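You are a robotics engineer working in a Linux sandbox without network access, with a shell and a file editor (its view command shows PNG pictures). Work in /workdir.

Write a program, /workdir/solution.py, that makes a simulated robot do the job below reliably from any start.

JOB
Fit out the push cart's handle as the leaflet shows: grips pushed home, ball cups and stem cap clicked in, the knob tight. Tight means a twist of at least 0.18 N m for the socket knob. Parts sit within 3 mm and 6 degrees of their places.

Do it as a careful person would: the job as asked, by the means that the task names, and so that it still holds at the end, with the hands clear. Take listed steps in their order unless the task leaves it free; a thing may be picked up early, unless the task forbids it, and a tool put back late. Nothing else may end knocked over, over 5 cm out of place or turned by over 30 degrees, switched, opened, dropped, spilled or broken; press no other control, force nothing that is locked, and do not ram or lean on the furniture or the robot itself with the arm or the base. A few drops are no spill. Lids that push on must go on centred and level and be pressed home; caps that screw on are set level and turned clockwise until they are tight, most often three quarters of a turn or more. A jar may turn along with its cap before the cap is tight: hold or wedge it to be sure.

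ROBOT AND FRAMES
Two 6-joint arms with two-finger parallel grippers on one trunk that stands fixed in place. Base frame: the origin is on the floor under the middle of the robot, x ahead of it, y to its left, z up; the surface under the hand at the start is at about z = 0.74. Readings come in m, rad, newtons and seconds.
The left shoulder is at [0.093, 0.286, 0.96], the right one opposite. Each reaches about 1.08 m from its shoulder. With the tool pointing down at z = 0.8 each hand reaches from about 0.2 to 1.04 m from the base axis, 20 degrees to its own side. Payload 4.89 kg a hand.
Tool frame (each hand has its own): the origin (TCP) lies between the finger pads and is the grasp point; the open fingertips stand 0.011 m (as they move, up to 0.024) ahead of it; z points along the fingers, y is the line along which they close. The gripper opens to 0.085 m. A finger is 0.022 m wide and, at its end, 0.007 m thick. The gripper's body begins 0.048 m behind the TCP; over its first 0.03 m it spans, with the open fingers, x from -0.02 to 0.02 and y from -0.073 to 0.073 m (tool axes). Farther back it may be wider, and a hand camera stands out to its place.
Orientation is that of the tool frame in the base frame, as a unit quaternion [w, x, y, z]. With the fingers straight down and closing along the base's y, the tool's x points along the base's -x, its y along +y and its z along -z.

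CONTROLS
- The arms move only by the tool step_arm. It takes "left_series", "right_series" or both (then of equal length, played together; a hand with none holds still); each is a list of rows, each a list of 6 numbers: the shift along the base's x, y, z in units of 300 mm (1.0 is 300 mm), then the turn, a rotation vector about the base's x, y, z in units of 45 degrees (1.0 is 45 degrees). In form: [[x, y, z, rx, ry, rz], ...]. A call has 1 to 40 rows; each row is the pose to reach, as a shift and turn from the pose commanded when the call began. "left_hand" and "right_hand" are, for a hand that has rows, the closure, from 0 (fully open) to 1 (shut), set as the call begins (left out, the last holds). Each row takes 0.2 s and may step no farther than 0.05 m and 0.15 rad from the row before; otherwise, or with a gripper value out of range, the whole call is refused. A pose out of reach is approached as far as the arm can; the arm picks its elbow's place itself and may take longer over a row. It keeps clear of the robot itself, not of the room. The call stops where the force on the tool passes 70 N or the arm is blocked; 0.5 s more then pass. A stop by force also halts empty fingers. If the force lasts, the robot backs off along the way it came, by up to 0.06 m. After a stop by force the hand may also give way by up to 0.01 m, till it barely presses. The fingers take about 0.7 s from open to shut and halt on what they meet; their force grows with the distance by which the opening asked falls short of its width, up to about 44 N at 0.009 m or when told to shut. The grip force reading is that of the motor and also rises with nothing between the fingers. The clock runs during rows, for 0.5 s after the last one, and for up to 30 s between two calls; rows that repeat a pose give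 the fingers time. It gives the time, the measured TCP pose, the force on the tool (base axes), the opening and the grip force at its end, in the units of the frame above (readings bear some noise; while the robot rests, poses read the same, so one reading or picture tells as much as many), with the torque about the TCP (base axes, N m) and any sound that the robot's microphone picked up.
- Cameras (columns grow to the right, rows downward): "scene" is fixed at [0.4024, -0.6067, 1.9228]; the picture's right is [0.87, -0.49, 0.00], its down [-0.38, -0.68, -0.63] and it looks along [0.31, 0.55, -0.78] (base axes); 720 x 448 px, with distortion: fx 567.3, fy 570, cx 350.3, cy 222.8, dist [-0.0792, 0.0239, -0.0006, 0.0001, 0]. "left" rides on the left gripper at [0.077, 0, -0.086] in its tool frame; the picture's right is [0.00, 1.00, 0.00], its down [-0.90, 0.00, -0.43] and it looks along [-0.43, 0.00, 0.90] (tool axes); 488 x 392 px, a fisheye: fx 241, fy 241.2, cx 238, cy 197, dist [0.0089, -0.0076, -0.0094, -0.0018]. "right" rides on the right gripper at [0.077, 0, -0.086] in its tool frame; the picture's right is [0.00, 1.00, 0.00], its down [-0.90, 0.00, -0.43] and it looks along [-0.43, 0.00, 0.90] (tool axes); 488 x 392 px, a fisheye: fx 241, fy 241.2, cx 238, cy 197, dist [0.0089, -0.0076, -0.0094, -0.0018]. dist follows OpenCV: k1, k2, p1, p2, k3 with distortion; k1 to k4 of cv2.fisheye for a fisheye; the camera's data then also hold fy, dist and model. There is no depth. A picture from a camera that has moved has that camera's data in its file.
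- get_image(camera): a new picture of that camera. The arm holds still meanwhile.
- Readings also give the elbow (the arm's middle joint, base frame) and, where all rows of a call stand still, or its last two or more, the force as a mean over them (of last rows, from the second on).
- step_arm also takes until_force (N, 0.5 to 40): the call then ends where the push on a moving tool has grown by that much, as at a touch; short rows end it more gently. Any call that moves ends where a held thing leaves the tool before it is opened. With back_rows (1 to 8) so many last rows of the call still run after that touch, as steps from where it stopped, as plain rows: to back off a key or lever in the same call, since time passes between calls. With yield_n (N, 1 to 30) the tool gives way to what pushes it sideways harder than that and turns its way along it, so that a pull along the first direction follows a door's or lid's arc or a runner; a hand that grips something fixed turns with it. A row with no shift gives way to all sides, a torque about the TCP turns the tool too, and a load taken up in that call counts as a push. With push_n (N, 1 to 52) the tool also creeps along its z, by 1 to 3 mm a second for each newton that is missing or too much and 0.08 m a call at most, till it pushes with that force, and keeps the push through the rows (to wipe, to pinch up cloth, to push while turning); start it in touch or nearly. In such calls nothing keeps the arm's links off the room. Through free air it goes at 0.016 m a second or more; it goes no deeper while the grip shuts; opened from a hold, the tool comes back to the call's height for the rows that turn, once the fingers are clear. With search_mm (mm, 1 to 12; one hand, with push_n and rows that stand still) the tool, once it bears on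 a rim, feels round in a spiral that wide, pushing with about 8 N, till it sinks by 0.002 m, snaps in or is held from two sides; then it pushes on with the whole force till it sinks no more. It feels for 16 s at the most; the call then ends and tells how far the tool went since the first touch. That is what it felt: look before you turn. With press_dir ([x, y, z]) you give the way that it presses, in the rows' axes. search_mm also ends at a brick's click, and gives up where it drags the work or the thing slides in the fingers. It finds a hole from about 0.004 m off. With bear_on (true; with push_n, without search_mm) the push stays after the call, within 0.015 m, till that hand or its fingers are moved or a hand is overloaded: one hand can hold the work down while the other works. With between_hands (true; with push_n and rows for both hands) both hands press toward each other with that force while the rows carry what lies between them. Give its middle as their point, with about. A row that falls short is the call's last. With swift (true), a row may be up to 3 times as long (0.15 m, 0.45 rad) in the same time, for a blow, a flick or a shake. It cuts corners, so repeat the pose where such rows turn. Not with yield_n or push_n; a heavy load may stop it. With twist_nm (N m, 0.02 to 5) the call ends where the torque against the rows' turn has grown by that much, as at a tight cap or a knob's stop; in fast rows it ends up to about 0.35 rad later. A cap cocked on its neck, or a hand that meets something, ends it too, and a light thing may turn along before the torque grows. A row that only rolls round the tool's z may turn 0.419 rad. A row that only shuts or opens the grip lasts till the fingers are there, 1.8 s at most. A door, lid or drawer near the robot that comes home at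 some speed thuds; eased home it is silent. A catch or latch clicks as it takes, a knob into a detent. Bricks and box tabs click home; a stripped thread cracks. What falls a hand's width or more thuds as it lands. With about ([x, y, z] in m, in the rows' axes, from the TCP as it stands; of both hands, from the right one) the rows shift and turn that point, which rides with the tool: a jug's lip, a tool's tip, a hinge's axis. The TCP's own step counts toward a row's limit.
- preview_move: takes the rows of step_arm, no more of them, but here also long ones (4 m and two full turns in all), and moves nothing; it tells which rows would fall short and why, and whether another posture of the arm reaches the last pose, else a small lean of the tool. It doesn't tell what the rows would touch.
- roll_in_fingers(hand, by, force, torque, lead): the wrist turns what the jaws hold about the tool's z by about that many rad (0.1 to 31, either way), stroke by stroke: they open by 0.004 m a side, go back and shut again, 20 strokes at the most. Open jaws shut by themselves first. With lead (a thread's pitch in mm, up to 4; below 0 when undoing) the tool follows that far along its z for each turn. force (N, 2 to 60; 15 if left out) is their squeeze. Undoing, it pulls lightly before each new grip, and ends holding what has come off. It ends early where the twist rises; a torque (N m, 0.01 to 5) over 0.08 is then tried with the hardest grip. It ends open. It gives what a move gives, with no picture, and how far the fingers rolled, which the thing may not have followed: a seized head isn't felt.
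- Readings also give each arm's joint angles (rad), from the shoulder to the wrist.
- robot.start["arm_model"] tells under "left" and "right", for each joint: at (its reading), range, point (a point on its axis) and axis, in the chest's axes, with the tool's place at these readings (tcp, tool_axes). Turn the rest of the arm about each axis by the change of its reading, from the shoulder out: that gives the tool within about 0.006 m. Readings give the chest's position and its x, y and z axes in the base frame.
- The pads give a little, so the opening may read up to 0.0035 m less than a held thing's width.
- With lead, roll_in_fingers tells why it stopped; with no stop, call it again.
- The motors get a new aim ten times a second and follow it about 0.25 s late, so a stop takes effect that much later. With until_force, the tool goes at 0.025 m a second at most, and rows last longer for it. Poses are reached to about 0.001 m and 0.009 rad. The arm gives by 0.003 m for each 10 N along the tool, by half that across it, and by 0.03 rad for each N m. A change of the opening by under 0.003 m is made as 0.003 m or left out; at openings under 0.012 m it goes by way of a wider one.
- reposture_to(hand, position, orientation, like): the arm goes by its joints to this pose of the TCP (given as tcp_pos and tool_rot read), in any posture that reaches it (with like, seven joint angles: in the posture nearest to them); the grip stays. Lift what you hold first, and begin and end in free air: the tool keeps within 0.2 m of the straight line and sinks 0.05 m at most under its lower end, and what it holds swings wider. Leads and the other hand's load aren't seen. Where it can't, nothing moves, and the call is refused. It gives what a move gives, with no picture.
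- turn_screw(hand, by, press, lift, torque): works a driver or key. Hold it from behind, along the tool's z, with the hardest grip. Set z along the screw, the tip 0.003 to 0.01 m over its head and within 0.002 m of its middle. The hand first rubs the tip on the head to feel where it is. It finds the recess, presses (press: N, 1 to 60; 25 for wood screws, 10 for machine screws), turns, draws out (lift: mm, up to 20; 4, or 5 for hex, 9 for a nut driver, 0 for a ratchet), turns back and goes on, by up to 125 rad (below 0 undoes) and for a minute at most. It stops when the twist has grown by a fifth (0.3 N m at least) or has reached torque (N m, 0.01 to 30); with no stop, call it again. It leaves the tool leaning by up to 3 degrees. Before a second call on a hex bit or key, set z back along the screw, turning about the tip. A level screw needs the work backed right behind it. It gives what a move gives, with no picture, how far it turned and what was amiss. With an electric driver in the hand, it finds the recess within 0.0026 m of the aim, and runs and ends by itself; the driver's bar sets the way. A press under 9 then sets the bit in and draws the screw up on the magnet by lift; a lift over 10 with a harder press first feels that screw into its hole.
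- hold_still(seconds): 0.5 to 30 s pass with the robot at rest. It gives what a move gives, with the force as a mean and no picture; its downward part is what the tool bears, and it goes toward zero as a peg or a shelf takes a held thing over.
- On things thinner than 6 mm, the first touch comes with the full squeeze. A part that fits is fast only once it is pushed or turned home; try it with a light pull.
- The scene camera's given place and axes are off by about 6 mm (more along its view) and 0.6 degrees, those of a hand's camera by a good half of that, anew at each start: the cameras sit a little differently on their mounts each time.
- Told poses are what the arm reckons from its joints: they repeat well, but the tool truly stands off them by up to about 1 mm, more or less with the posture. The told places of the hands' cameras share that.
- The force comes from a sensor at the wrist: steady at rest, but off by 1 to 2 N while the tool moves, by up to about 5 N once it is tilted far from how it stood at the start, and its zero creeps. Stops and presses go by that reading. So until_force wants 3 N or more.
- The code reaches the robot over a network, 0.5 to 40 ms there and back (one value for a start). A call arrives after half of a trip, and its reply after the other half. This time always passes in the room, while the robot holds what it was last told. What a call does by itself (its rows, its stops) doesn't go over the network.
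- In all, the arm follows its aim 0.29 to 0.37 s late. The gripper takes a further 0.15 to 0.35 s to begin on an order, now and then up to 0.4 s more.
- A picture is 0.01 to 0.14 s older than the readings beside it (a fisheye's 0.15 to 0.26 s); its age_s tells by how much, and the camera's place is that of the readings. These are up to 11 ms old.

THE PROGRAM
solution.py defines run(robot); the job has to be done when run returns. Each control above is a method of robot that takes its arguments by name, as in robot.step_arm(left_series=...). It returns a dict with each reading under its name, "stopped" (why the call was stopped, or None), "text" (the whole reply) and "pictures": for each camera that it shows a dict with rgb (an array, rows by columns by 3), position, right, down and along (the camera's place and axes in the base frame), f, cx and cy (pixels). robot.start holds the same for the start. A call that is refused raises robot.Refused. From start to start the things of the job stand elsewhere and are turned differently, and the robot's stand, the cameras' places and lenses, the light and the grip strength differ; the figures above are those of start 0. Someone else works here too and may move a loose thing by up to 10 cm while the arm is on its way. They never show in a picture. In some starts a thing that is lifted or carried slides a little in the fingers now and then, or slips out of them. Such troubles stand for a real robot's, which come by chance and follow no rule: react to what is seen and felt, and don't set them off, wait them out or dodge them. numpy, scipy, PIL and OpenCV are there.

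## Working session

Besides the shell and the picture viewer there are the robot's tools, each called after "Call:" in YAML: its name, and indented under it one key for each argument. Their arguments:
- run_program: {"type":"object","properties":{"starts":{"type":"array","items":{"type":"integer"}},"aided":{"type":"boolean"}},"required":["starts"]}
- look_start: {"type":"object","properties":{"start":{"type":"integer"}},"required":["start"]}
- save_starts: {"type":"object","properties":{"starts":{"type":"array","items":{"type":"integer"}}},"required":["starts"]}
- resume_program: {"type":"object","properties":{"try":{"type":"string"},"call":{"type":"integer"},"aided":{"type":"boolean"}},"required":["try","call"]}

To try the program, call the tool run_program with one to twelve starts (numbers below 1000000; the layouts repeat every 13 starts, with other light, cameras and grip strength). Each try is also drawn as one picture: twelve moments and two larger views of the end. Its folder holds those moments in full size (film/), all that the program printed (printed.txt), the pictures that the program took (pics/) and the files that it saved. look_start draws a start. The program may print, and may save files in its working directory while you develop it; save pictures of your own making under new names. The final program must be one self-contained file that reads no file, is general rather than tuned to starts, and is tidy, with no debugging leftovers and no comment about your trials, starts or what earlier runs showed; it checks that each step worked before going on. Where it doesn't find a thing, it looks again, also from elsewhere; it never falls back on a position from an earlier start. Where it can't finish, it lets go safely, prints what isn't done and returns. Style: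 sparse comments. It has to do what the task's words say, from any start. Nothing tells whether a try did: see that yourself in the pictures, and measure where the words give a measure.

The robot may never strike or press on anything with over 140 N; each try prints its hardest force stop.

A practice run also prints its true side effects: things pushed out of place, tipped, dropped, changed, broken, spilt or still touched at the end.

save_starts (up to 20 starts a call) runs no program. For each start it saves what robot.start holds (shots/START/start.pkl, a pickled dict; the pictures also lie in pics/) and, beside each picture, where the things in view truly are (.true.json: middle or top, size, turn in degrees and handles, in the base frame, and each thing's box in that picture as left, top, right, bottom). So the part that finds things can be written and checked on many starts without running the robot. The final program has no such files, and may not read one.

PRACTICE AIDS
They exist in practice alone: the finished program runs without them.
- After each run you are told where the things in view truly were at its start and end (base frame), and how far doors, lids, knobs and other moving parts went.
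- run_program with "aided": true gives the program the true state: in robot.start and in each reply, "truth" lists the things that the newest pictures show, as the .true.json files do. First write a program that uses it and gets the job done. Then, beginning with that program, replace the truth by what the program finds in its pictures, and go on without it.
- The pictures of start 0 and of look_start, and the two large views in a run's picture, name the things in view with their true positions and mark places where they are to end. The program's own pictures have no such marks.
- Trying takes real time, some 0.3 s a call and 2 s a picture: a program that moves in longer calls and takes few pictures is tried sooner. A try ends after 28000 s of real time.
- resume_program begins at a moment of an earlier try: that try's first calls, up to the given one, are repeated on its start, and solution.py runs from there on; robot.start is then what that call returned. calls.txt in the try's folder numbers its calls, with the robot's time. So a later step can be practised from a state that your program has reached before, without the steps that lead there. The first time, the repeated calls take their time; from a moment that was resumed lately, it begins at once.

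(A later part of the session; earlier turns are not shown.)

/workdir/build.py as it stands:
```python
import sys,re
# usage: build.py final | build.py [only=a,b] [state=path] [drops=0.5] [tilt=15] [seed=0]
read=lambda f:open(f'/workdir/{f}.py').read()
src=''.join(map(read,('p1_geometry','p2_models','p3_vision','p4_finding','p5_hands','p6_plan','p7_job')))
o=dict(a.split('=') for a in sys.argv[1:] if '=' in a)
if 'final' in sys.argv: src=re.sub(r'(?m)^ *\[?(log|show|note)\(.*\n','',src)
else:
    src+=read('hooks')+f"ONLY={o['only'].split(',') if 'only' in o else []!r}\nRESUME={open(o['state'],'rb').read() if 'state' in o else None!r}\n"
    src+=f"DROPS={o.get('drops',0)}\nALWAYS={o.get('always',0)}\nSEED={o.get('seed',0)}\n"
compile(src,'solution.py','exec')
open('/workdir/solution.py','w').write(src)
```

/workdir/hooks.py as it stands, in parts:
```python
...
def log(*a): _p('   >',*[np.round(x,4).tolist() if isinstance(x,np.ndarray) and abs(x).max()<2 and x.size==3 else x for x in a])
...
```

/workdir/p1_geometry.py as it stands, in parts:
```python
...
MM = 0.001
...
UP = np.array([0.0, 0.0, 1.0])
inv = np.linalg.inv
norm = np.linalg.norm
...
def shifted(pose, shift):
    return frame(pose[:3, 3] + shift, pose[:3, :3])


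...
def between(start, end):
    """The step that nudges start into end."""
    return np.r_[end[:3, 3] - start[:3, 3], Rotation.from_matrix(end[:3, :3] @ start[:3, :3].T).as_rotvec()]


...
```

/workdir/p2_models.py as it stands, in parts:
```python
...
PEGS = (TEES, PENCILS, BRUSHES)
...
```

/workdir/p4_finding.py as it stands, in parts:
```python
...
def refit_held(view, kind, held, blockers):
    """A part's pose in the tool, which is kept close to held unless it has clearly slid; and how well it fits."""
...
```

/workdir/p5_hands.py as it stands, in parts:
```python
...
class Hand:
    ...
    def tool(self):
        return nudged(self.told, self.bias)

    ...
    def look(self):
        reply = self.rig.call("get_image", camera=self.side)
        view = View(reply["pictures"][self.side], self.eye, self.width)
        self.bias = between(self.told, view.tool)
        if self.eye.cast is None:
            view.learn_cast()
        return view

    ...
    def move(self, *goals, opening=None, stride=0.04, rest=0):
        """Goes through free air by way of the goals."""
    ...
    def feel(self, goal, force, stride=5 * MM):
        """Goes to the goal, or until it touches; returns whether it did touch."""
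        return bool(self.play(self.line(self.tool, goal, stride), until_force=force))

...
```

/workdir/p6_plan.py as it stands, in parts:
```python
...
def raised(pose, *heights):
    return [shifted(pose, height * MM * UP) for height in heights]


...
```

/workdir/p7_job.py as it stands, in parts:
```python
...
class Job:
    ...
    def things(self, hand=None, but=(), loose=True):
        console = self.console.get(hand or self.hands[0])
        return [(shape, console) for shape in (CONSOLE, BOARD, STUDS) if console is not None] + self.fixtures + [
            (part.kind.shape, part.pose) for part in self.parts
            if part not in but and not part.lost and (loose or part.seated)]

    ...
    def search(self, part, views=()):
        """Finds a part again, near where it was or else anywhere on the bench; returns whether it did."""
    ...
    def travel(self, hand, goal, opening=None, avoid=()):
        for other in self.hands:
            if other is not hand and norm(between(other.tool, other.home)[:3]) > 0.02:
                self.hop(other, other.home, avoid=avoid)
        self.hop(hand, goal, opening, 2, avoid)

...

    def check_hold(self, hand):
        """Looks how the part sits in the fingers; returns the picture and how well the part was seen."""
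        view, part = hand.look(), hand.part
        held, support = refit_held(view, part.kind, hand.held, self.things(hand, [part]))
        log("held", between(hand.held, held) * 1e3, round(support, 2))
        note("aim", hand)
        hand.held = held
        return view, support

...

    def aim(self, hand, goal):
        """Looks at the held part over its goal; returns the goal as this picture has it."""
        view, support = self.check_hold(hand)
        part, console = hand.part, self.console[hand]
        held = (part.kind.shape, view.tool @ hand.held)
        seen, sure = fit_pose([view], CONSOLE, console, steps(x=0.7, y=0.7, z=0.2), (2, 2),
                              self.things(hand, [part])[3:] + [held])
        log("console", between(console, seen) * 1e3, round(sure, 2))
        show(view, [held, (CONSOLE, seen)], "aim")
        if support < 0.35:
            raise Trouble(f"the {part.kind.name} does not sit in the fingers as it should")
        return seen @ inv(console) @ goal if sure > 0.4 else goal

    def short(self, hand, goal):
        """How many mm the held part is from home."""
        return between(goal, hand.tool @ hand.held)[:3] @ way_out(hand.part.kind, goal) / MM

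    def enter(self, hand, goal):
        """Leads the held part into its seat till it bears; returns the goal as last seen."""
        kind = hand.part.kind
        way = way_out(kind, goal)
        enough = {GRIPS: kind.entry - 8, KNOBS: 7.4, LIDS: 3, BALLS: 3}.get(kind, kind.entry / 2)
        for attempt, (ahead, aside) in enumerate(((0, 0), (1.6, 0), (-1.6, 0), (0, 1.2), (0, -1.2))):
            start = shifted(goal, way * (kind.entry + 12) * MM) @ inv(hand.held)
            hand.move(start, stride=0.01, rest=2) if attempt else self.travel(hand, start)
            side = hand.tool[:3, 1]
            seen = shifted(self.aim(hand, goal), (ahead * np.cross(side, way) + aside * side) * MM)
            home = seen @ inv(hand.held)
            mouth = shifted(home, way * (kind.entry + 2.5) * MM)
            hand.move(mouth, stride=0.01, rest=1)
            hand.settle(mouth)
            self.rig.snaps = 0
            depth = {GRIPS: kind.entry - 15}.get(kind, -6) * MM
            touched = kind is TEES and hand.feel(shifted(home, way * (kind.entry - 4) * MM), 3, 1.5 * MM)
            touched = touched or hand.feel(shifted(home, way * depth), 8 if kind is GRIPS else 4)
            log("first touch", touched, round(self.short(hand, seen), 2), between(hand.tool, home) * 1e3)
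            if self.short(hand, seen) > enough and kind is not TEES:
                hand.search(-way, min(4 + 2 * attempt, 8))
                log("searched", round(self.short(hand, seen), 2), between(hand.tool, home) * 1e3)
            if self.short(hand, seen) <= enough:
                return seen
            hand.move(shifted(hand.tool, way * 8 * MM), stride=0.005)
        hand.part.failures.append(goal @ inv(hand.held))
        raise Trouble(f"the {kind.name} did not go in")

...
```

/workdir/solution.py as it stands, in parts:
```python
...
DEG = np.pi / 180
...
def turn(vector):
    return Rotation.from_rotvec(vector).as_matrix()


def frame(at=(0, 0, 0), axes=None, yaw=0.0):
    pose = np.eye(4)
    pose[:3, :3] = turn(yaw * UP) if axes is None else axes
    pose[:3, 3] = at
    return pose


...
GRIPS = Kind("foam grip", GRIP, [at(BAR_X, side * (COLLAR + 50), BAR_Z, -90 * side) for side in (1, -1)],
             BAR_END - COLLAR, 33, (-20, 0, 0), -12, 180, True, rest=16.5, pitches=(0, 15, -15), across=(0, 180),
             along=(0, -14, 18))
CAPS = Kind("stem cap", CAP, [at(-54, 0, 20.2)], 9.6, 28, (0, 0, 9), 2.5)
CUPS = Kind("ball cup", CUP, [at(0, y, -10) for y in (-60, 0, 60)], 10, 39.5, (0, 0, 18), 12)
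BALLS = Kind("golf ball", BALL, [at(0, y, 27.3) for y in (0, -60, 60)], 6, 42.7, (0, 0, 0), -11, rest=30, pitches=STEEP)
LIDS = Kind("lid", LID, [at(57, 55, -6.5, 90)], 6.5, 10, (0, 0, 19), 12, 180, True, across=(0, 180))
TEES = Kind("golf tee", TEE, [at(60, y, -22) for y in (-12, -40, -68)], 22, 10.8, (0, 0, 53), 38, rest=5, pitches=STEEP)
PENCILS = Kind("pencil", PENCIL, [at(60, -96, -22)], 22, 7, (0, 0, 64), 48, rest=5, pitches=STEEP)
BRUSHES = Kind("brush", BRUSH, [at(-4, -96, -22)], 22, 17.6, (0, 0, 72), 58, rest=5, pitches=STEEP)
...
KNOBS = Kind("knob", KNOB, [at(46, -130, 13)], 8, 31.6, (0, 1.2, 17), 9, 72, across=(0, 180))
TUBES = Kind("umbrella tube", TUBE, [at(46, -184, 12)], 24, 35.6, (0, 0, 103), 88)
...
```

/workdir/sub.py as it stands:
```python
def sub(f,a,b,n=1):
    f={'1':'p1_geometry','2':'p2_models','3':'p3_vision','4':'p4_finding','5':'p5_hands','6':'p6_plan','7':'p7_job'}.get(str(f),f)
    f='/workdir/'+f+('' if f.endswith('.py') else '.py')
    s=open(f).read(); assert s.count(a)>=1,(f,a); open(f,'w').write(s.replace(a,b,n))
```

```bash
cd /workdir && python3 - <<'E'
from sub import sub
sub(7,'''    def check_hold(self, hand):
        """Looks how the part sits in the fingers; returns the picture and how well the part was seen."""
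        view, part = hand.look(), hand.part
        held, support = refit_held(view, part.kind, hand.held, self.things(hand, [part]))
''','''    def check_hold(self, hand, refit=refit_held):
        """Looks how the part sits in the fingers; returns the picture and how well the part was seen."""
        view, part = hand.look(), hand.part
        held, support = refit(view, part.kind, hand.held, self.things(hand, [part]))
''')
sub(7,'''    def aim(self, hand, goal):
        """Looks at the held part over its goal; returns the goal as this picture has it."""
        view, support = self.check_hold(hand)
        part, console = hand.part, self.console[hand]
''','''    def aim(self, hand, goal, felt):
        """Looks at the held part over its goal; returns the goal as this picture has it."""
        part, console = hand.part, self.console[hand]
        view, support = self.check_hold(hand, partial(refit_peg, felt=felt) if part.kind in PEGS else refit_held)
''')
sub(7,'''    def enter(self, hand, goal):
''','''    def feel_foot(self, hand, goal):
        """Finds the height of a held peg's foot by touching the console beside its hole."""
        entry = hand.part.kind.entry
        beside = shifted(goal, (entry * UP + 7 * hand.tool[:3, 1]) * MM) @ inv(hand.held)
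        hand.move(*raised(beside, 16), stride=0.01, rest=1)
        if hand.feel(*raised(beside, -14), 3, 1.5 * MM):
            log("foot", round(self.short(hand, goal) - entry, 1))
            hand.held = shifted(hand.held, (entry - self.short(hand, goal)) * MM * UP @ hand.tool[:3, :3])
        hand.move(*raised(hand.tool, 8), stride=0.005)

    def enter(self, hand, goal):
''')
sub(7,'''        for attempt, (ahead, aside) in enumerate(((0, 0), (1.6, 0), (-1.6, 0), (0, 1.2), (0, -1.2))):
            start = shifted(goal, way * (kind.entry + 12) * MM) @ inv(hand.held)
            hand.move(start, stride=0.01, rest=2) if attempt else self.travel(hand, start)
            side = hand.tool[:3, 1]
            seen = shifted(self.aim(hand, goal), (ahead * np.cross(side, way) + aside * side) * MM)
            home = seen @ inv(hand.held)
            mouth = shifted(home, way * (kind.entry + 2.5) * MM)
''','''        for attempt, (ahead, aside) in enumerate(((0, 0), (0, 0), (1.6, 0), (-1.6, 0), (0, 1.2), (0, -1.2))):
            if kind in PEGS and attempt == 1:
                self.feel_foot(hand, goal)
            start = shifted(goal, way * (kind.entry + (15 if kind in PEGS else 12)) * MM) @ inv(hand.held)
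            hand.move(start, stride=0.01, rest=2) if attempt else self.travel(hand, start)
            side, before = hand.tool[:3, 1], hand.held
            seen = shifted(self.aim(hand, goal, attempt > 0), (ahead * np.cross(side, way) + aside * side) * MM)
            slid = norm(between(before, hand.held)[[0, 2]]) / MM
            if kind in PEGS and attempt == 0 and slid > 2.5:
                continue
            home = seen @ inv(hand.held)
            mouth = shifted(home, way * (kind.entry + 2.5 + min(slid, 8)) * MM)
''')
sub(7,"hand.search(-way, min(4 + 2 * attempt, 8))","hand.search(-way, min(4 + 2 * attempt, 8))")
sub(1,"from functools import lru_cache","from functools import lru_cache, partial")
E
head -20 p1_geometry.py; cat p6_plan.py
```

```text
"""Fits out the push cart's handle console, step by step as its leaflet shows."""
import itertools
from contextlib import suppress
from dataclasses import dataclass, field
from functools import cached_property, lru_cache

import cv2
import numpy as np
from scipy.ndimage import gaussian_filter, gaussian_filter1d, map_coordinates, maximum_filter, minimum_filter
from scipy.optimize import least_squares
from scipy.spatial import ConvexHull
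from scipy.spatial.transform import Rotation

MM = 0.001
DEG = np.pi / 180
UP = np.array([0.0, 0.0, 1.0])
inv = np.linalg.inv
norm = np.linalg.norm




# ---------------------------------------------------------------- planning

ROOMY, TIGHT = 7 * MM, 1.5 * MM


@dataclass(eq=False)
class Part:
    kind: Kind
    pose: np.ndarray
    lost: bool = False       # its pose is only where it was last known
    strayed: bool = False    # it has had to be found again
    seated: bool = False
    failures: list = field(default_factory=list)    # tool poses in which it could not be taken or seated

    @property
    def fallen(self):
        return tilt_of(self.pose) > 30

    @property
    def middle(self):
        return carry(self.pose, self.kind.shape.middle)


@dataclass
class Plan:
    hand: Hand
    grasp: np.ndarray        # the tool in the part's frame
    spin: np.ndarray         # relabels the part's pose by one of its symmetries
    goal: np.ndarray
    opening: float
    room: float
    cost: float


def clearance(points, poses, things, limit=0.015):
    """The least gap between the points, carried by each of the poses, and the things."""
    least = limit
    for pose in poses:
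        world = carry(pose, points)
        low, high = world.min(0) - limit, world.max(0) + limit
        for shape, place in things:
            middle = carry(place, shape.middle)
            if norm(middle - np.clip(middle, low, high)) < shape.radius:
                least = min(least, shape.distances(place, world, limit).min())
    return least


def wrist_room(hand, poses, things):
    joints = np.vstack([hand.posture(pose).joints for pose in poses])
    return min(clearance(joints, [np.eye(4)], things, 0.1), joints[:, 2].min() - BENCH) - 0.068


def hand_room(hand, poses, opening, things):
    """How far the arm keeps off the things; the fingertips may come closer to the bench."""
    points = hand_points(round(opening / MM))
    floor = min((points @ pose[2, :3]).min() + pose[2, 3] for pose in poses) - BENCH
    room = min(6 * floor - 3 * MM, wrist_room(hand, poses[:1], things))
    for pose in poses:
        room = room if room < 0 else min(room, clearance(points, [pose], things))
    return room


def hidden(shape, pose, tool, things):
    """The share of a shape that the things hide from the camera of a hand."""
    points, eye = carry(pose, shape.core[::4]), (tool @ MOUNT)[:3, 3]
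    return np.any([other.pierced(place, eye, points) for other, place in things], 0).mean()


def raised(pose, *heights):
    return [shifted(pose, height * MM * UP) for height in heights]


def spins(period):
    return [frame(yaw=angle * DEG) for angle in range(0, 360, period or 15)]


def standing_grasps(kind, seating):
    """The tool's poses in a part's frame, each with a cost. Shallow ones will do to move it aside."""
    ahead = finger_joints(kind.width * MM)[1]
    pitches = (0,) if seating and kind is KNOBS else kind.pitches
    alongs = kind.along + (6, -6) * (not seating and kind in (CAPS, CUPS, KNOBS))
    for pitch, across, around, along, shallow in itertools.product(pitches, kind.across, kind.around, alongs,
                                                                   (0,) if seating else (0, 3.5, 6.5)):
        axes = pointing(across * DEG, pitch * DEG)
        beyond = (kind.hold[2] - kind.tip - shallow - 11 * abs(np.sin(pitch * DEG))) / np.cos(pitch * DEG)
        point = np.add(kind.hold, [along, 0, 0]) + (beyond - ahead) * axes[:, 2]
        cost = abs(pitch) / 30 + 0.1 * kind.around.index(around) + 0.3 * alongs.index(along) + 0.15 * shallow
        yield frame(yaw=around * DEG) @ frame(point * MM, axes), cost + 0.6 * abs(np.cos(across * DEG)) * (kind is SOCKETS)


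def resting_tilt(kind, grasp):
    """The least tilt, in degrees, at which a part can be put down out of a grasp."""
    slant = 180 - tilt_of(grasp)
    return 0 if slant < (36 if kind is HOLDERS else 61) else 90 if slant < 136 else 180


def pinches(part):
    """Grasps anywhere along a lying peg, which will do to fetch it into the open."""
    kind, pose = part.kind, part.pose
    ahead, length = finger_joints(0.012)[1], kind.shape.points[:, 2].max()
    floor = carry(pose, kind.shape.points)[:, 2].min() + 1.2 * MM
    edge = np.c_[np.linspace(-11, 11, 12), np.zeros(12), np.full(12, ahead)] * MM
    for z, yaw, pitch, roll in itertools.product(np.arange(-0.006, length + 0.007, 0.008), (0, 180),
                                                 (0, 8, -8, 15, -15, 25, -25, 35, -35), (0, 10, -10)):
        axes = pointing(np.arctan2(pose[1, 2], pose[0, 2]) + yaw * DEG, pitch * DEG) @ turn([roll * DEG, 0, 0])
        tool = frame(carry(pose, z * UP) - ahead * MM * axes[:, 2], axes)
        tool = shifted(tool, (floor + abs(axes[2, 1]) * (kind.width + 20) / 2 * MM - carry(tool, edge)[:, 2].min()) * UP)
        along = carry(inv(pose) @ tool, edge)[carry(tool, edge)[:, 2] < carry(tool, edge)[:, 2].min() + 2 * MM, 2]
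        if ((along > 2 * MM) & (along < length - (0.014 if kind is PENCILS else 0))).sum() > 1:
            yield inv(pose) @ tool, (pitch / 35) ** 2 + abs(roll) / 5 + 30 * abs(along.mean() - 0.7 * length)


def fallen_grasps(part, seating):
    """Grasps of a part on its side or its head. Slanting ones turn it up, a quarter turn at a time."""
    kind, pose = part.kind, part.pose
    ahead = finger_joints(kind.width * MM)[1] * MM
    tips = np.array([[11 * MM, 0, ahead], [-11 * MM, 0, ahead]])
    floor = carry(pose, kind.shape.points)[:, 2].min() + 2 * MM
    bearing = np.arctan2(pose[1, 2], pose[0, 2])
    lowers = (0,) if seating else (0, -8, 8) if kind in SQUAT else (0, 20, 35)
    if kind in PEGS and not seating:
        yield from pinches(part) if tilt_of(pose) < 150 else ()
        return
    if kind in (CAPS, CUPS, KNOBS) and abs(tilt_of(pose) - 90) < 20:
        for yaw in (90, 270):
            yield inv(pose) @ frame(part.middle + (ahead - 3 * MM) * UP, pointing(bearing + yaw * DEG)), 6
    for yaw, pitch, lower in itertools.product(range(0, 360, 30 if tilt_of(pose) > 150 else 180),
                                               np.arange(-60, 61, 7.5), lowers):
        axes = pointing(bearing + yaw * DEG, pitch * DEG)
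        lower += 12 * (kind is TEES)
        hold = carry(pose, np.array([kind.hold[0], 0, kind.hold[2] - lower]) * MM) + kind.hold[1] * MM * axes[:, 1]
        tool = frame(hold + (6 * MM - ahead) * axes[:, 2], axes)
        rest = resting_tilt(kind, inv(pose) @ tool)
        if rest == 0:
            tool = shifted(tool, max((kind.tip - lower) * MM - carry(inv(pose) @ tool, tips)[:, 2].min(), 0) * pose[:3, 2])
        grasp = inv(pose) @ shifted(tool, max(floor - carry(tool, tips)[:, 2].min(), 0) * UP)
        if kind is not LIDS and (rest == 0 or not seating):
            yield grasp, (pitch / 50) ** 2 + ((180 - tilt_of(grasp) - rest) / 50) ** 2 + rest / 20 + abs(lower) / (8 if kind in SQUAT else 60)


def symmetries(part, seating):
    """Ways to relabel a part's pose before it is taken, each with a cost."""
    if part.fallen:
        return [(np.eye(4), 0)]
    rolls = (0, 12, -12, 20, -20) if part.kind is GRIPS and not seating else (0,)
    period = 12 if part.kind is KNOBS and not seating else part.kind.period
    return [(spin @ frame(axes=turn([roll * DEG, 0, 0])), abs(roll) / 40 + 0.5 * (period == 12 and k % 6 > 0))
            for k, spin in enumerate(spins(period)) for roll in rolls]


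def placings(kind, goal, grasp, seating):
    """Poses that will do for a goal, each with a cost. A part that has to be laid down had best lie crosswise."""
    if seating:
        return [(goal @ spin, 0) for spin in spins(360 if kind.keyed else 0)]
    rest = resting_tilt(kind, grasp) * DEG
    side = unit(np.cross(UP, grasp[:3, 2]) + [1e-6, 0, 0])
    turned = [(spin[:3, :3] @ goal[:3, :3] @ turn(rest * side), spin) for spin in spins(0)]
    return [(frame([*(goal[:3, 3] - axes @ kind.shape.middle)[:2], BENCH - (kind.shape.points @ axes[2]).min()], axes),
             abs(axes[0, 2]) + 0.5 * kind.keyed * (not rest) * abs(wrap(yaw_of(spin), (kind.period or 1) * DEG)))
            for axes, spin in turned]


def way_out(kind, seat):
    return -seat[:3, 0] if kind is GRIPS else UP


def lane(kind, seat):
    """A part's poses on its way into its seat."""
    return [shifted(seat, way_out(kind, seat) * out * MM) for out in np.arange(0, kind.entry + 22, 14)]


def kinship(tool, other):
    """1 where two poses of a hand bring the fingers to the same places, falling toward 0 as they differ."""
    across, along = np.clip((tool[:3, 1:3] * other[:3, 1:3]).sum(0), -1, 1)
    angle = np.arccos(abs(across)) + np.arccos(along)
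    return np.exp(-(norm(tool[:3, 3] - other[:3, 3]) / 0.015) ** 2 - (angle / 0.6) ** 2)


def best_of(hand, options, room_of, failures, least=TIGHT):
    """Of triples of a cost, a label and tool poses, the one that the hand reaches most easily and with room."""
    ranked = []
    for cost, label, poses in options:
        failed = sum(kinship(poses[0], failure) for failure in failures)
        if failed < 1.7 and all(map(hand.reaches, poses[:1] + raised(poses[-1], 0, 70))):
            posture = hand.posture(poses[-1])
            cost += 3 * failed + 0.25 * abs(posture.roll) + 10 * max(posture.stretch - 0.76, 0)
            ranked.append((cost, label, poses))
    best = (np.inf, None, -np.inf)
    for cost, label, poses in sorted(ranked, key=lambda entry: entry[0]):
        if cost < best[0]:
            room = room_of(label, poses)
            cost += 300 * max(ROOMY - room, 0)
            if room > least and cost < best[0]:
                best = (cost, label, room)
    return best


def plan_moves(hands, part, places, things, seating):
    """The best way to take a part to each place that it can be taken to; a place is a goal for each hand."""
    kind, width = part.kind, part.kind.width * MM
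    holder = [hand for hand in hands if hand.part is part]
    grasps = [(inv(holder[0].held), 0)] if holder else sorted(
        fallen_grasps(part, seating) if part.fallen else standing_grasps(kind, seating), key=lambda entry: entry[1])
    upstanding, itself = [(shape, pose) for shape, pose in things if shape.colour], [(kind.shape, part.pose)]

    @lru_cache(maxsize=None)
    def best_take(hand, index):
        def room_of(label, poses):
            opening, path = label[1], raised(poses[0], 0, 12, 25, 45)
            if part.fallen and kind is not HOLDERS and clearance(hand_points(round(opening / MM)), path, itself) < 0:
                return -1
            room = hand_room(hand, path, opening, things) - (opening < width + 0.01) * MM
            unseen = room > 2 * TIGHT and hidden(kind.shape, part.pose, *raised(poses[0], 35), upstanding) > 0.3
            return 2 * TIGHT if unseen else room

        grasp, options = grasps[index][0], []
        span = np.ptp(kind.shape.points[:, 2]) if abs(grasp[2, 1]) > 0.9 else width
        for spin, cost in symmetries(part, seating):
            options += [(cost, (spin, span + spare * MM), [part.pose @ spin @ grasp]) for spare in (16, 8)]
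            options += [(cost + 0.5, (spin, span + 5 * MM), options[-1][2])] * (not seating)
        return (0, (np.eye(4), width), ROOMY) if holder else best_of(hand, options, room_of, part.failures, TIGHT * seating)

    def best_put(hand, grasp, goal):
        def room_of(pose, poses):
            room = hand_room(hand, poses + raised(poses[-1], 20, 45) + raised(poses[0], 20), width + 6 * MM, things)
            return room if seating else min(room, clearance(kind.shape.skin(4 * MM), [pose], things) - 4 * MM)

        return best_of(hand, [(cost, pose, [step @ grasp for step in (lane(kind, pose) if seating else [pose])])
                              for pose, cost in placings(kind, goal, grasp, seating)], room_of, part.failures)

    for goals in places:
        best = None
        for (index, (grasp, cost)), hand in itertools.product(enumerate(grasps), holder or hands):
            if best and best.cost <= cost:
                break
            take_cost, take, room = best_take(hand, index)
            if take and (best is None or cost + take_cost < best.cost):
                put_cost, goal, _ = best_put(hand, grasp, goals[hand])
                if goal is not None and (best is None or cost + take_cost + put_cost < best.cost):
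                    best = Plan(hand, grasp, take[0], goal, take[1], room, cost + take_cost + put_cost)
        if best:
            yield best


def touches(part):
    """Poses in which the shut fingertips bear on a ridge of a part, each with a cost."""
    shape, ahead = part.kind.shape, finger_joints(0)[1]
    skin, spots = (carry(part.pose, shape.skin(spacing * MM)) for spacing in (1.5, 4))
    ridge = [spot for spot in spots if skin[norm((skin - spot)[:, :2], axis=1) < 5 * MM, 2].max() < spot[2] + 1.6 * MM]
    stances = ((0, 0), (0, 8), (0, -8), (15, -11), (30, -11), (45, -11))
    for spot, yaw, (pitch, edge) in itertools.product(ridge[::len(ridge) // 40 + 1], range(0, 360, 30), stances):
        axes = pointing(yaw * DEG, pitch * DEG)
        cost = pitch / 45 + 0.2 * bool(edge) + norm((spot - skin.mean(0))[:2]) / shape.radius
        yield frame(spot - axes @ [edge, 0, ahead] * MM, axes), cost


def plan_drag(hands, part, things, edge):
    """A hand, its pose and a level shift with which it draws a part out into the open; or None."""
    skin, options = part.kind.shape.skin(4 * MM), []
    needed = min(clearance(skin, [part.pose], things) - 1.5 * MM, MM)

    def hemmed(shift):
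        place = part.middle + shift
        reach = min(norm((place - hand.base)[:2]) for hand in hands)
        room = clearance(skin, raised(shifted(part.pose, shift), 0, 25, 50), things, 0.06)
        return -60 * room + 25 * max(reach - 0.86, 0) + 60 * max(edge + 0.1 - place[0], 0) + 3 * norm(shift)

    for way in map(heading, np.arange(0, 360, 15) * DEG):
        rolls = part.fallen * (part.kind is not SOCKETS) * norm(np.cross(way, part.pose[:3, 2]))
        for far in range(5, 81, 5):
            if clearance(skin, [shifted(part.pose, way * far * MM)], things) < needed:
                break
            options += [(hemmed(way * far * MM) + 0.5 * rolls, way * far * MM)] * (far % 20 == 0)
    free = ((hand, tool) for tool, _ in sorted(touches(part), key=lambda entry: entry[1]) for hand in hands
            if all(map(hand.reaches, raised(tool, 0, 60))) and hand_room(hand, raised(tool, 0, 12, 25, 40), 0, things) > TIGHT
            and sum(kinship(tool, failure) for failure in part.failures) < 0.7)
    stances = list(itertools.islice(free, 24))
    for (_, shift), (hand, tool) in itertools.product(sorted(options, key=lambda entry: entry[0])[:20], stances):
        track = [shifted(tool, share * shift) for share in np.linspace(0.1, 1, 10)] + raised(shifted(tool, shift), 20, 40)
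        if all(map(hand.reaches, track)) and hand_room(hand, track, 0, things) > TIGHT:
            return hand, tool, shift
    return None


def crowding(part, plan, others, gap):
    """The other parts that come within gap of the hand or the part as it is taken and seated."""
    kind, route = part.kind, lane(part.kind, plan.goal)
    sweeps = [(hand_points(round(plan.opening / MM)), raised(part.pose @ plan.spin @ plan.grasp, 0, 12, 25, 45)),
              (hand_points(round(kind.width + 6)), [pose @ plan.grasp for pose in route]),
              (kind.shape.skin(4 * MM), route)]
    return [other for other in others
            if any(clearance(points, poses, [(other.kind.shape, other.pose)]) < gap for points, poses in sweeps)]


def way_clear(hand, part, things):
    """The level shift that draws a held part out from under whatever overhangs it."""
    skin = part.kind.shape.skin(4 * MM)
    needed = min(clearance(skin, [part.pose], things) - 0.5 * MM, TIGHT)

    def overhead(shift):
        return clearance(skin, raised(shifted(part.pose, shift), 6, 14, 22, 32, 45), things)

    if overhead(np.zeros(3)) > needed:
        return np.zeros(3)
    for far, angle in itertools.product(range(10, 91, 10), range(0, 360, 20)):
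        path = [heading(angle * DEG) * gone * MM + 2 * MM * UP for gone in range(5, far + 1, 5)]
        if overhead(path[-1]) > 4 * MM and clearance(skin, [shifted(part.pose, gone) for gone in path], things) > needed \
                and hand_room(hand, [shifted(hand.tool, gone) for gone in path], hand.width, things) > TIGHT:
            return path[-1]
    return np.zeros(3)


class Relief:
    """A plan of how high the things stand, each widened by a margin."""

    CELL, LOW, SIZE = 4 * MM, np.array([0.2, -0.9]), (320, 500)

    def __init__(self, things):
        top = np.full(self.SIZE, BENCH)
        for shape, pose in things:
            points = carry(pose, shape.skin(self.CELL))
            np.maximum.at(top, self.cells(points), points[:, 2])
        self.top = maximum_filter(top, 7)
        self.foot = minimum_filter(self.top, 17)

    def cells(self, points):
        index = np.clip((points[..., :2] - self.LOW) / self.CELL, 0, np.array(self.SIZE) - 1).astype(int)
        return index[..., 0], index[..., 1]

    def lift(self, cloud):
        """For each set of points, how far it has to go up to pass over everything."""
        return (self.top[self.cells(cloud)] - cloud[..., 2]).max(-1) + 0.011


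def swept(hand, poses, opening):
    """For each pose, points on the hand, on the wrist's housings and on what it holds."""
    points = hand_points(round(opening / MM))[::2]
    if hand.part:
        points = np.vstack([points, carry(hand.held, hand.part.kind.shape.skin(4 * MM))])
    housing = sphere(0.068, 40)
    return np.array([np.vstack([carry(pose, points), *(hand.posture(pose).joints[:, None] + housing)]) for pose in poses])


def high_route(hand, goal, opening, things):
    """The corners of a way up, across and down to the goal."""
    poses = [hand.tool] + hand.line(hand.tool, goal, 0.02)
    needed = Relief(things).lift(swept(hand, poses, opening)) + [pose[2, 3] for pose in poses]
    height = np.clip(needed.max() + 0.004, 0.8, 1.04)
    return [shifted(pose, max(height - pose[2, 3], 0) * UP) for pose in (hand.tool, goal)] + [goal]


def low_route(hand, goal, things, edge):
    """Poses along a curve on which the held part stays close over what is below it, and away from the bench's edge."""
    poses, relief = [hand.tool] + hand.line(hand.tool, goal, 0.013), Relief(things)
    cloud, places = swept(hand, poses, hand.width), np.array([pose[:3, 3] for pose in poses])
    load = np.array([carry(pose @ hand.held, hand.part.kind.shape.middle) for pose in poses])
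    share, span = np.linspace(0, 1, len(poses))[:, None], norm(places[-1, :2] - places[0, :2])
    best, route = np.inf, None
    for x, y in itertools.product(sorted(np.arange(-4, 5) / 10 * span, key=abs), repeat=2):
        sway = 4 * share * (1 - share) * [x, y, 0]
        needed = maximum_filter(places[:, 2] + relief.lift(cloud + sway[:, None]), 3)
        needed[[0, -1]] = np.maximum(needed[[0, -1]], places[[0, -1], 2])
        heights = np.minimum(np.maximum.accumulate(needed), np.maximum.accumulate(needed[::-1])[::-1])
        sway[:, 2] = np.minimum(heights, 1.04) - places[:, 2]
        track = load + sway
        fall = cloud[..., 2].min(1) + sway[:, 2] - relief.foot[relief.cells(track)]
        risk = (fall + 0.01) * (1 + 3 * ramp(track[:, 0] - edge, 0.2, 0.06))
        cost = risk @ norm(np.gradient(track, axis=0), axis=1)
        bent = list(map(shifted, poses, sway))
        if route is None or cost < best and track[:, 1].max() < 0.56 and all(map(hand.reaches, bent)):
            best, route = cost, bent
    corners = [hand.tool, *route, goal]
    return [pose for a, b in zip(corners, corners[1:]) if norm(between(a, b)) > 1e-4 for pose in hand.line(a, b, 0.022)]


def viewpoints(hands, place, things, space, height):
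    """Up to three hands and poses, outside a space, from which a place is seen well and from different sides."""
    options = []
    for hand, yaw, (out, pitch) in itertools.product(hands, range(0, 360, 30), ((-0.04, 0), (0.025, 0), (0.1, 20))):
        poses = (frame(place - out * heading(yaw * DEG) + high * UP, pointing(yaw * DEG, pitch * DEG))
                 for high in height + np.arange(0, 0.13, 0.018))
        pose = next((pose for pose in poses if all(map(hand.reaches, raised(pose, 0, 30)))
                     and hand_room(hand, raised(pose, 0, 30), OPEN, things + [space]) > 0.01), None)
        if pose is not None:
            ray = (pose @ MOUNT)[:3, 3] - place
            cost = 3 * norm(ray) + hidden(SPECK, frame(place), pose, things) + 0.4 * hands.index(hand)
            options.append((cost, hand, pose, unit(ray)))
    chosen = []
    for _ in options[:3]:
        chosen.append(min(options, key=lambda option: option[0] - 1.5 * min(
            [0.7] + [norm(option[3] - other[3]) for other in chosen])))
    return sorted(((hand, pose) for _, hand, pose, _ in chosen), key=lambda pair: (pair[0].side, pair[0].posture(pair[1]).roll))


def stroke_start(hand, seat, grasp, things):
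    """The knob's pose from which a clockwise stroke of one lobe leaves the fingers the most room."""
    poses = [seat @ frame(yaw=-angle * DEG) for angle in range(0, 360, 6)]
    rooms = [hand_room(hand, [tool], (KNOBS.width + 8) * MM, things) - 0.001 * abs(hand.posture(tool).roll)
             if hand.reaches(tool) else -1 for tool in (pose @ grasp for pose in poses)]
    return poses[np.argmax([np.roll(rooms, -k)[:13].min() for k in range(len(poses))])]Traceback (most recent call last):
  File "<stdin>", line 54, in <module>
  File "/workdir/sub.py", line 4, in sub
    s=open(f).read(); assert s.count(a)>=1,(f,a); open(f,'w').write(s.replace(a,b,n))
                             ^^^^^^^^^^^^^
AssertionError: ('/workdir/p1_geometry.py', 'from functools import lru_cache')
```

```bash
cd /workdir && python3 - <<'E'
from sub import sub
sub(1,"from functools import cached_property, lru_cache","from functools import cached_property, lru_cache, partial")
sub('hooks','_confirm=Job.confirm\n','''_take=Job.take; _slid=set()
def _take_slid(job,part,plan):
    g=_rng[0]; k=part.kind
    if part in _slid or part.fallen or g.random()>=SLIDES*(1 if k in PEGS else .5): return _take(job,part,plan)
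    _slid.add(part)
    deep={TEES:9,PENCILS:9,BRUSHES:8,BALLS:0,CAPS:4,CUPS:4,LIDS:5,KNOBS:5,GRIPS:4}.get(k,7); wide={BALLS:3,CAPS:3,CUPS:3,KNOBS:4}.get(k,7)
    s=np.array([g.uniform(-wide,wide),0,g.uniform(0,deep)]); ry=g.uniform(-6,6)*(k in PEGS or k is TUBES)*(g.random()<.6)
    S=frame(s*MM,turn([0,ry*DEG,0])); nominal=plan.grasp; plan.grasp=nominal@inv(S)
    log('FAKE',k.name,s.round(1).tolist(),round(ry,1))
    try: _take(job,part,plan)
    finally: plan.grasp=nominal
    plan.hand.held=inv(S)@plan.hand.held
Job.take=_take_slid
_confirm=Job.confirm
''')
sub('build','''ALWAYS={o.get('always',0)}''','''SLIDES={o.get('slides',0)}\\nALWAYS={o.get('always',0)}''')
E
python3 build.py slides=0.6 && tail -6 solution.py && sed -n '/def feel_foot/,/def push_home/p' p7_job.py; cat t30.py
```

```text
ONLY=[]
RESUME=None
DROPS=0
SLIDES=0.6
ALWAYS=0
SEED=0
    def feel_foot(self, hand, goal):
        """Finds the height of a held peg's foot by touching the console beside its hole."""
        entry = hand.part.kind.entry
        beside = shifted(goal, (entry * UP + 7 * hand.tool[:3, 1]) * MM) @ inv(hand.held)
        hand.move(*raised(beside, 16), stride=0.01, rest=1)
        if hand.feel(*raised(beside, -14), 3, 1.5 * MM):
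            log("foot", round(self.short(hand, goal) - entry, 1))
            hand.held = shifted(hand.held, (entry - self.short(hand, goal)) * MM * UP @ hand.tool[:3, :3])
        hand.move(*raised(hand.tool, 8), stride=0.005)

    def enter(self, hand, goal):
        """Leads the held part into its seat till it bears; returns the goal as last seen."""
        kind = hand.part.kind
        way = way_out(kind, goal)
        enough = {GRIPS: kind.entry - 8, KNOBS: 7.4, LIDS: 3, BALLS: 3}.get(kind, kind.entry / 2)
        for attempt, (ahead, aside) in enumerate(((0, 0), (0, 0), (1.6, 0), (-1.6, 0), (0, 1.2), (0, -1.2))):
            if kind in PEGS and attempt == 1:
                self.feel_foot(hand, goal)
            start = shifted(goal, way * (kind.entry + (15 if kind in PEGS else 12)) * MM) @ inv(hand.held)
            hand.move(start, stride=0.01, rest=2) if attempt else self.travel(hand, start)
            side, before = hand.tool[:3, 1], hand.held
            seen = shifted(self.aim(hand, goal, attempt > 0), (ahead * np.cross(side, way) + aside * side) * MM)
            slid = norm(between(before, hand.held)[[0, 2]]) / MM
            if kind in PEGS and attempt == 0 and slid > 2.5:
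                continue
            home = seen @ inv(hand.held)
            mouth = shifted(home, way * (kind.entry + 2.5 + min(slid, 8)) * MM)
            hand.move(mouth, stride=0.01, rest=1)
            hand.settle(mouth)
            self.rig.snaps = 0
            depth = {GRIPS: kind.entry - 15}.get(kind, -6) * MM
            touched = kind is TEES and hand.feel(shifted(home, way * (kind.entry - 4) * MM), 3, 1.5 * MM)
            touched = touched or hand.feel(shifted(home, way * depth), 8 if kind is GRIPS else 4)
            log("first touch", touched, round(self.short(hand, seen), 2), between(hand.tool, home) * 1e3)
            if self.short(hand, seen) > enough and kind is not TEES:
                hand.search(-way, min(4 + 2 * attempt, 8))
                log("searched", round(self.short(hand, seen), 2), between(hand.tool, home) * 1e3)
            if self.short(hand, seen) <= enough:
                return seen
            hand.move(shifted(hand.tool, way * 8 * MM), stride=0.005)
        hand.part.failures.append(goal @ inv(hand.held))
        raise Trouble(f"the {kind.name} did not go in")

    def push_home(self, hand, goal):
# offline dry run of the planning logic: parts are teleported
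exec(open('dev.py').read())
import types,glob
H=open('hooks.py').read(); exec(H[H.index('def pitches'):H.index('_persist=')])
start=pickle.load(open('shots/0/start.pkl','rb'))
def job_of(a,n=0): return restore(Job,types.SimpleNamespace(start=start),R(a).state(n))
def log(*a):
    if a[0]!='=====' or a[3]<4: print('   >',*a,flush=True)
def fake(job):
    def take(part,plan): plan.hand.cur=part; job.last=plan
    def set_down(hand,goal): hand.cur.pose=goal
    def seat(part,plan):
        part.pose=plan.goal; part.seated=True
        if part.kind is KNOBS:
            th=job.things(but=[part]); g=stroke_start(plan.hand,plan.goal,plan.grasp,th)
            print('      stroke room',min(round(1e3*hand_room(plan.hand,[g@frame(yaw=-a*DEG)@plan.grasp],.0396,th),1) for a in range(0,73,12)))
    job.take,job.set_down,job.seat=take,set_down,seat
    return job
def dry(job,tag):
    t=time.time(); print('##',tag,len(job.parts))
    try:
        job.persist(job.free_hemmed)
        for kind in STEPS:
            for s in kind.seats: job.persist(job.advance,kind,s)
    except DeadEnd as e: print('   DEAD END',e)
    print('   time',round(time.time()-t),'unseated',[p.kind.name for p in job.parts if not p.seated],flush=True)
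if __name__=='__main__':
  for a in sys.argv[1:]: dry(fake(job_of(a)),a)
```

```bash
cd /workdir && python3 - <<'E'
from sub import sub
sub(7,"hand.move(shifted(hand.tool, way * 8 * MM), stride=0.005)","hand.move(shifted(hand.tool, way * max(kind.entry + 8 - self.short(hand, seen), 8) * MM), stride=0.005)")
E
python3 build.py slides=0.6
```

```text
(no output)
```

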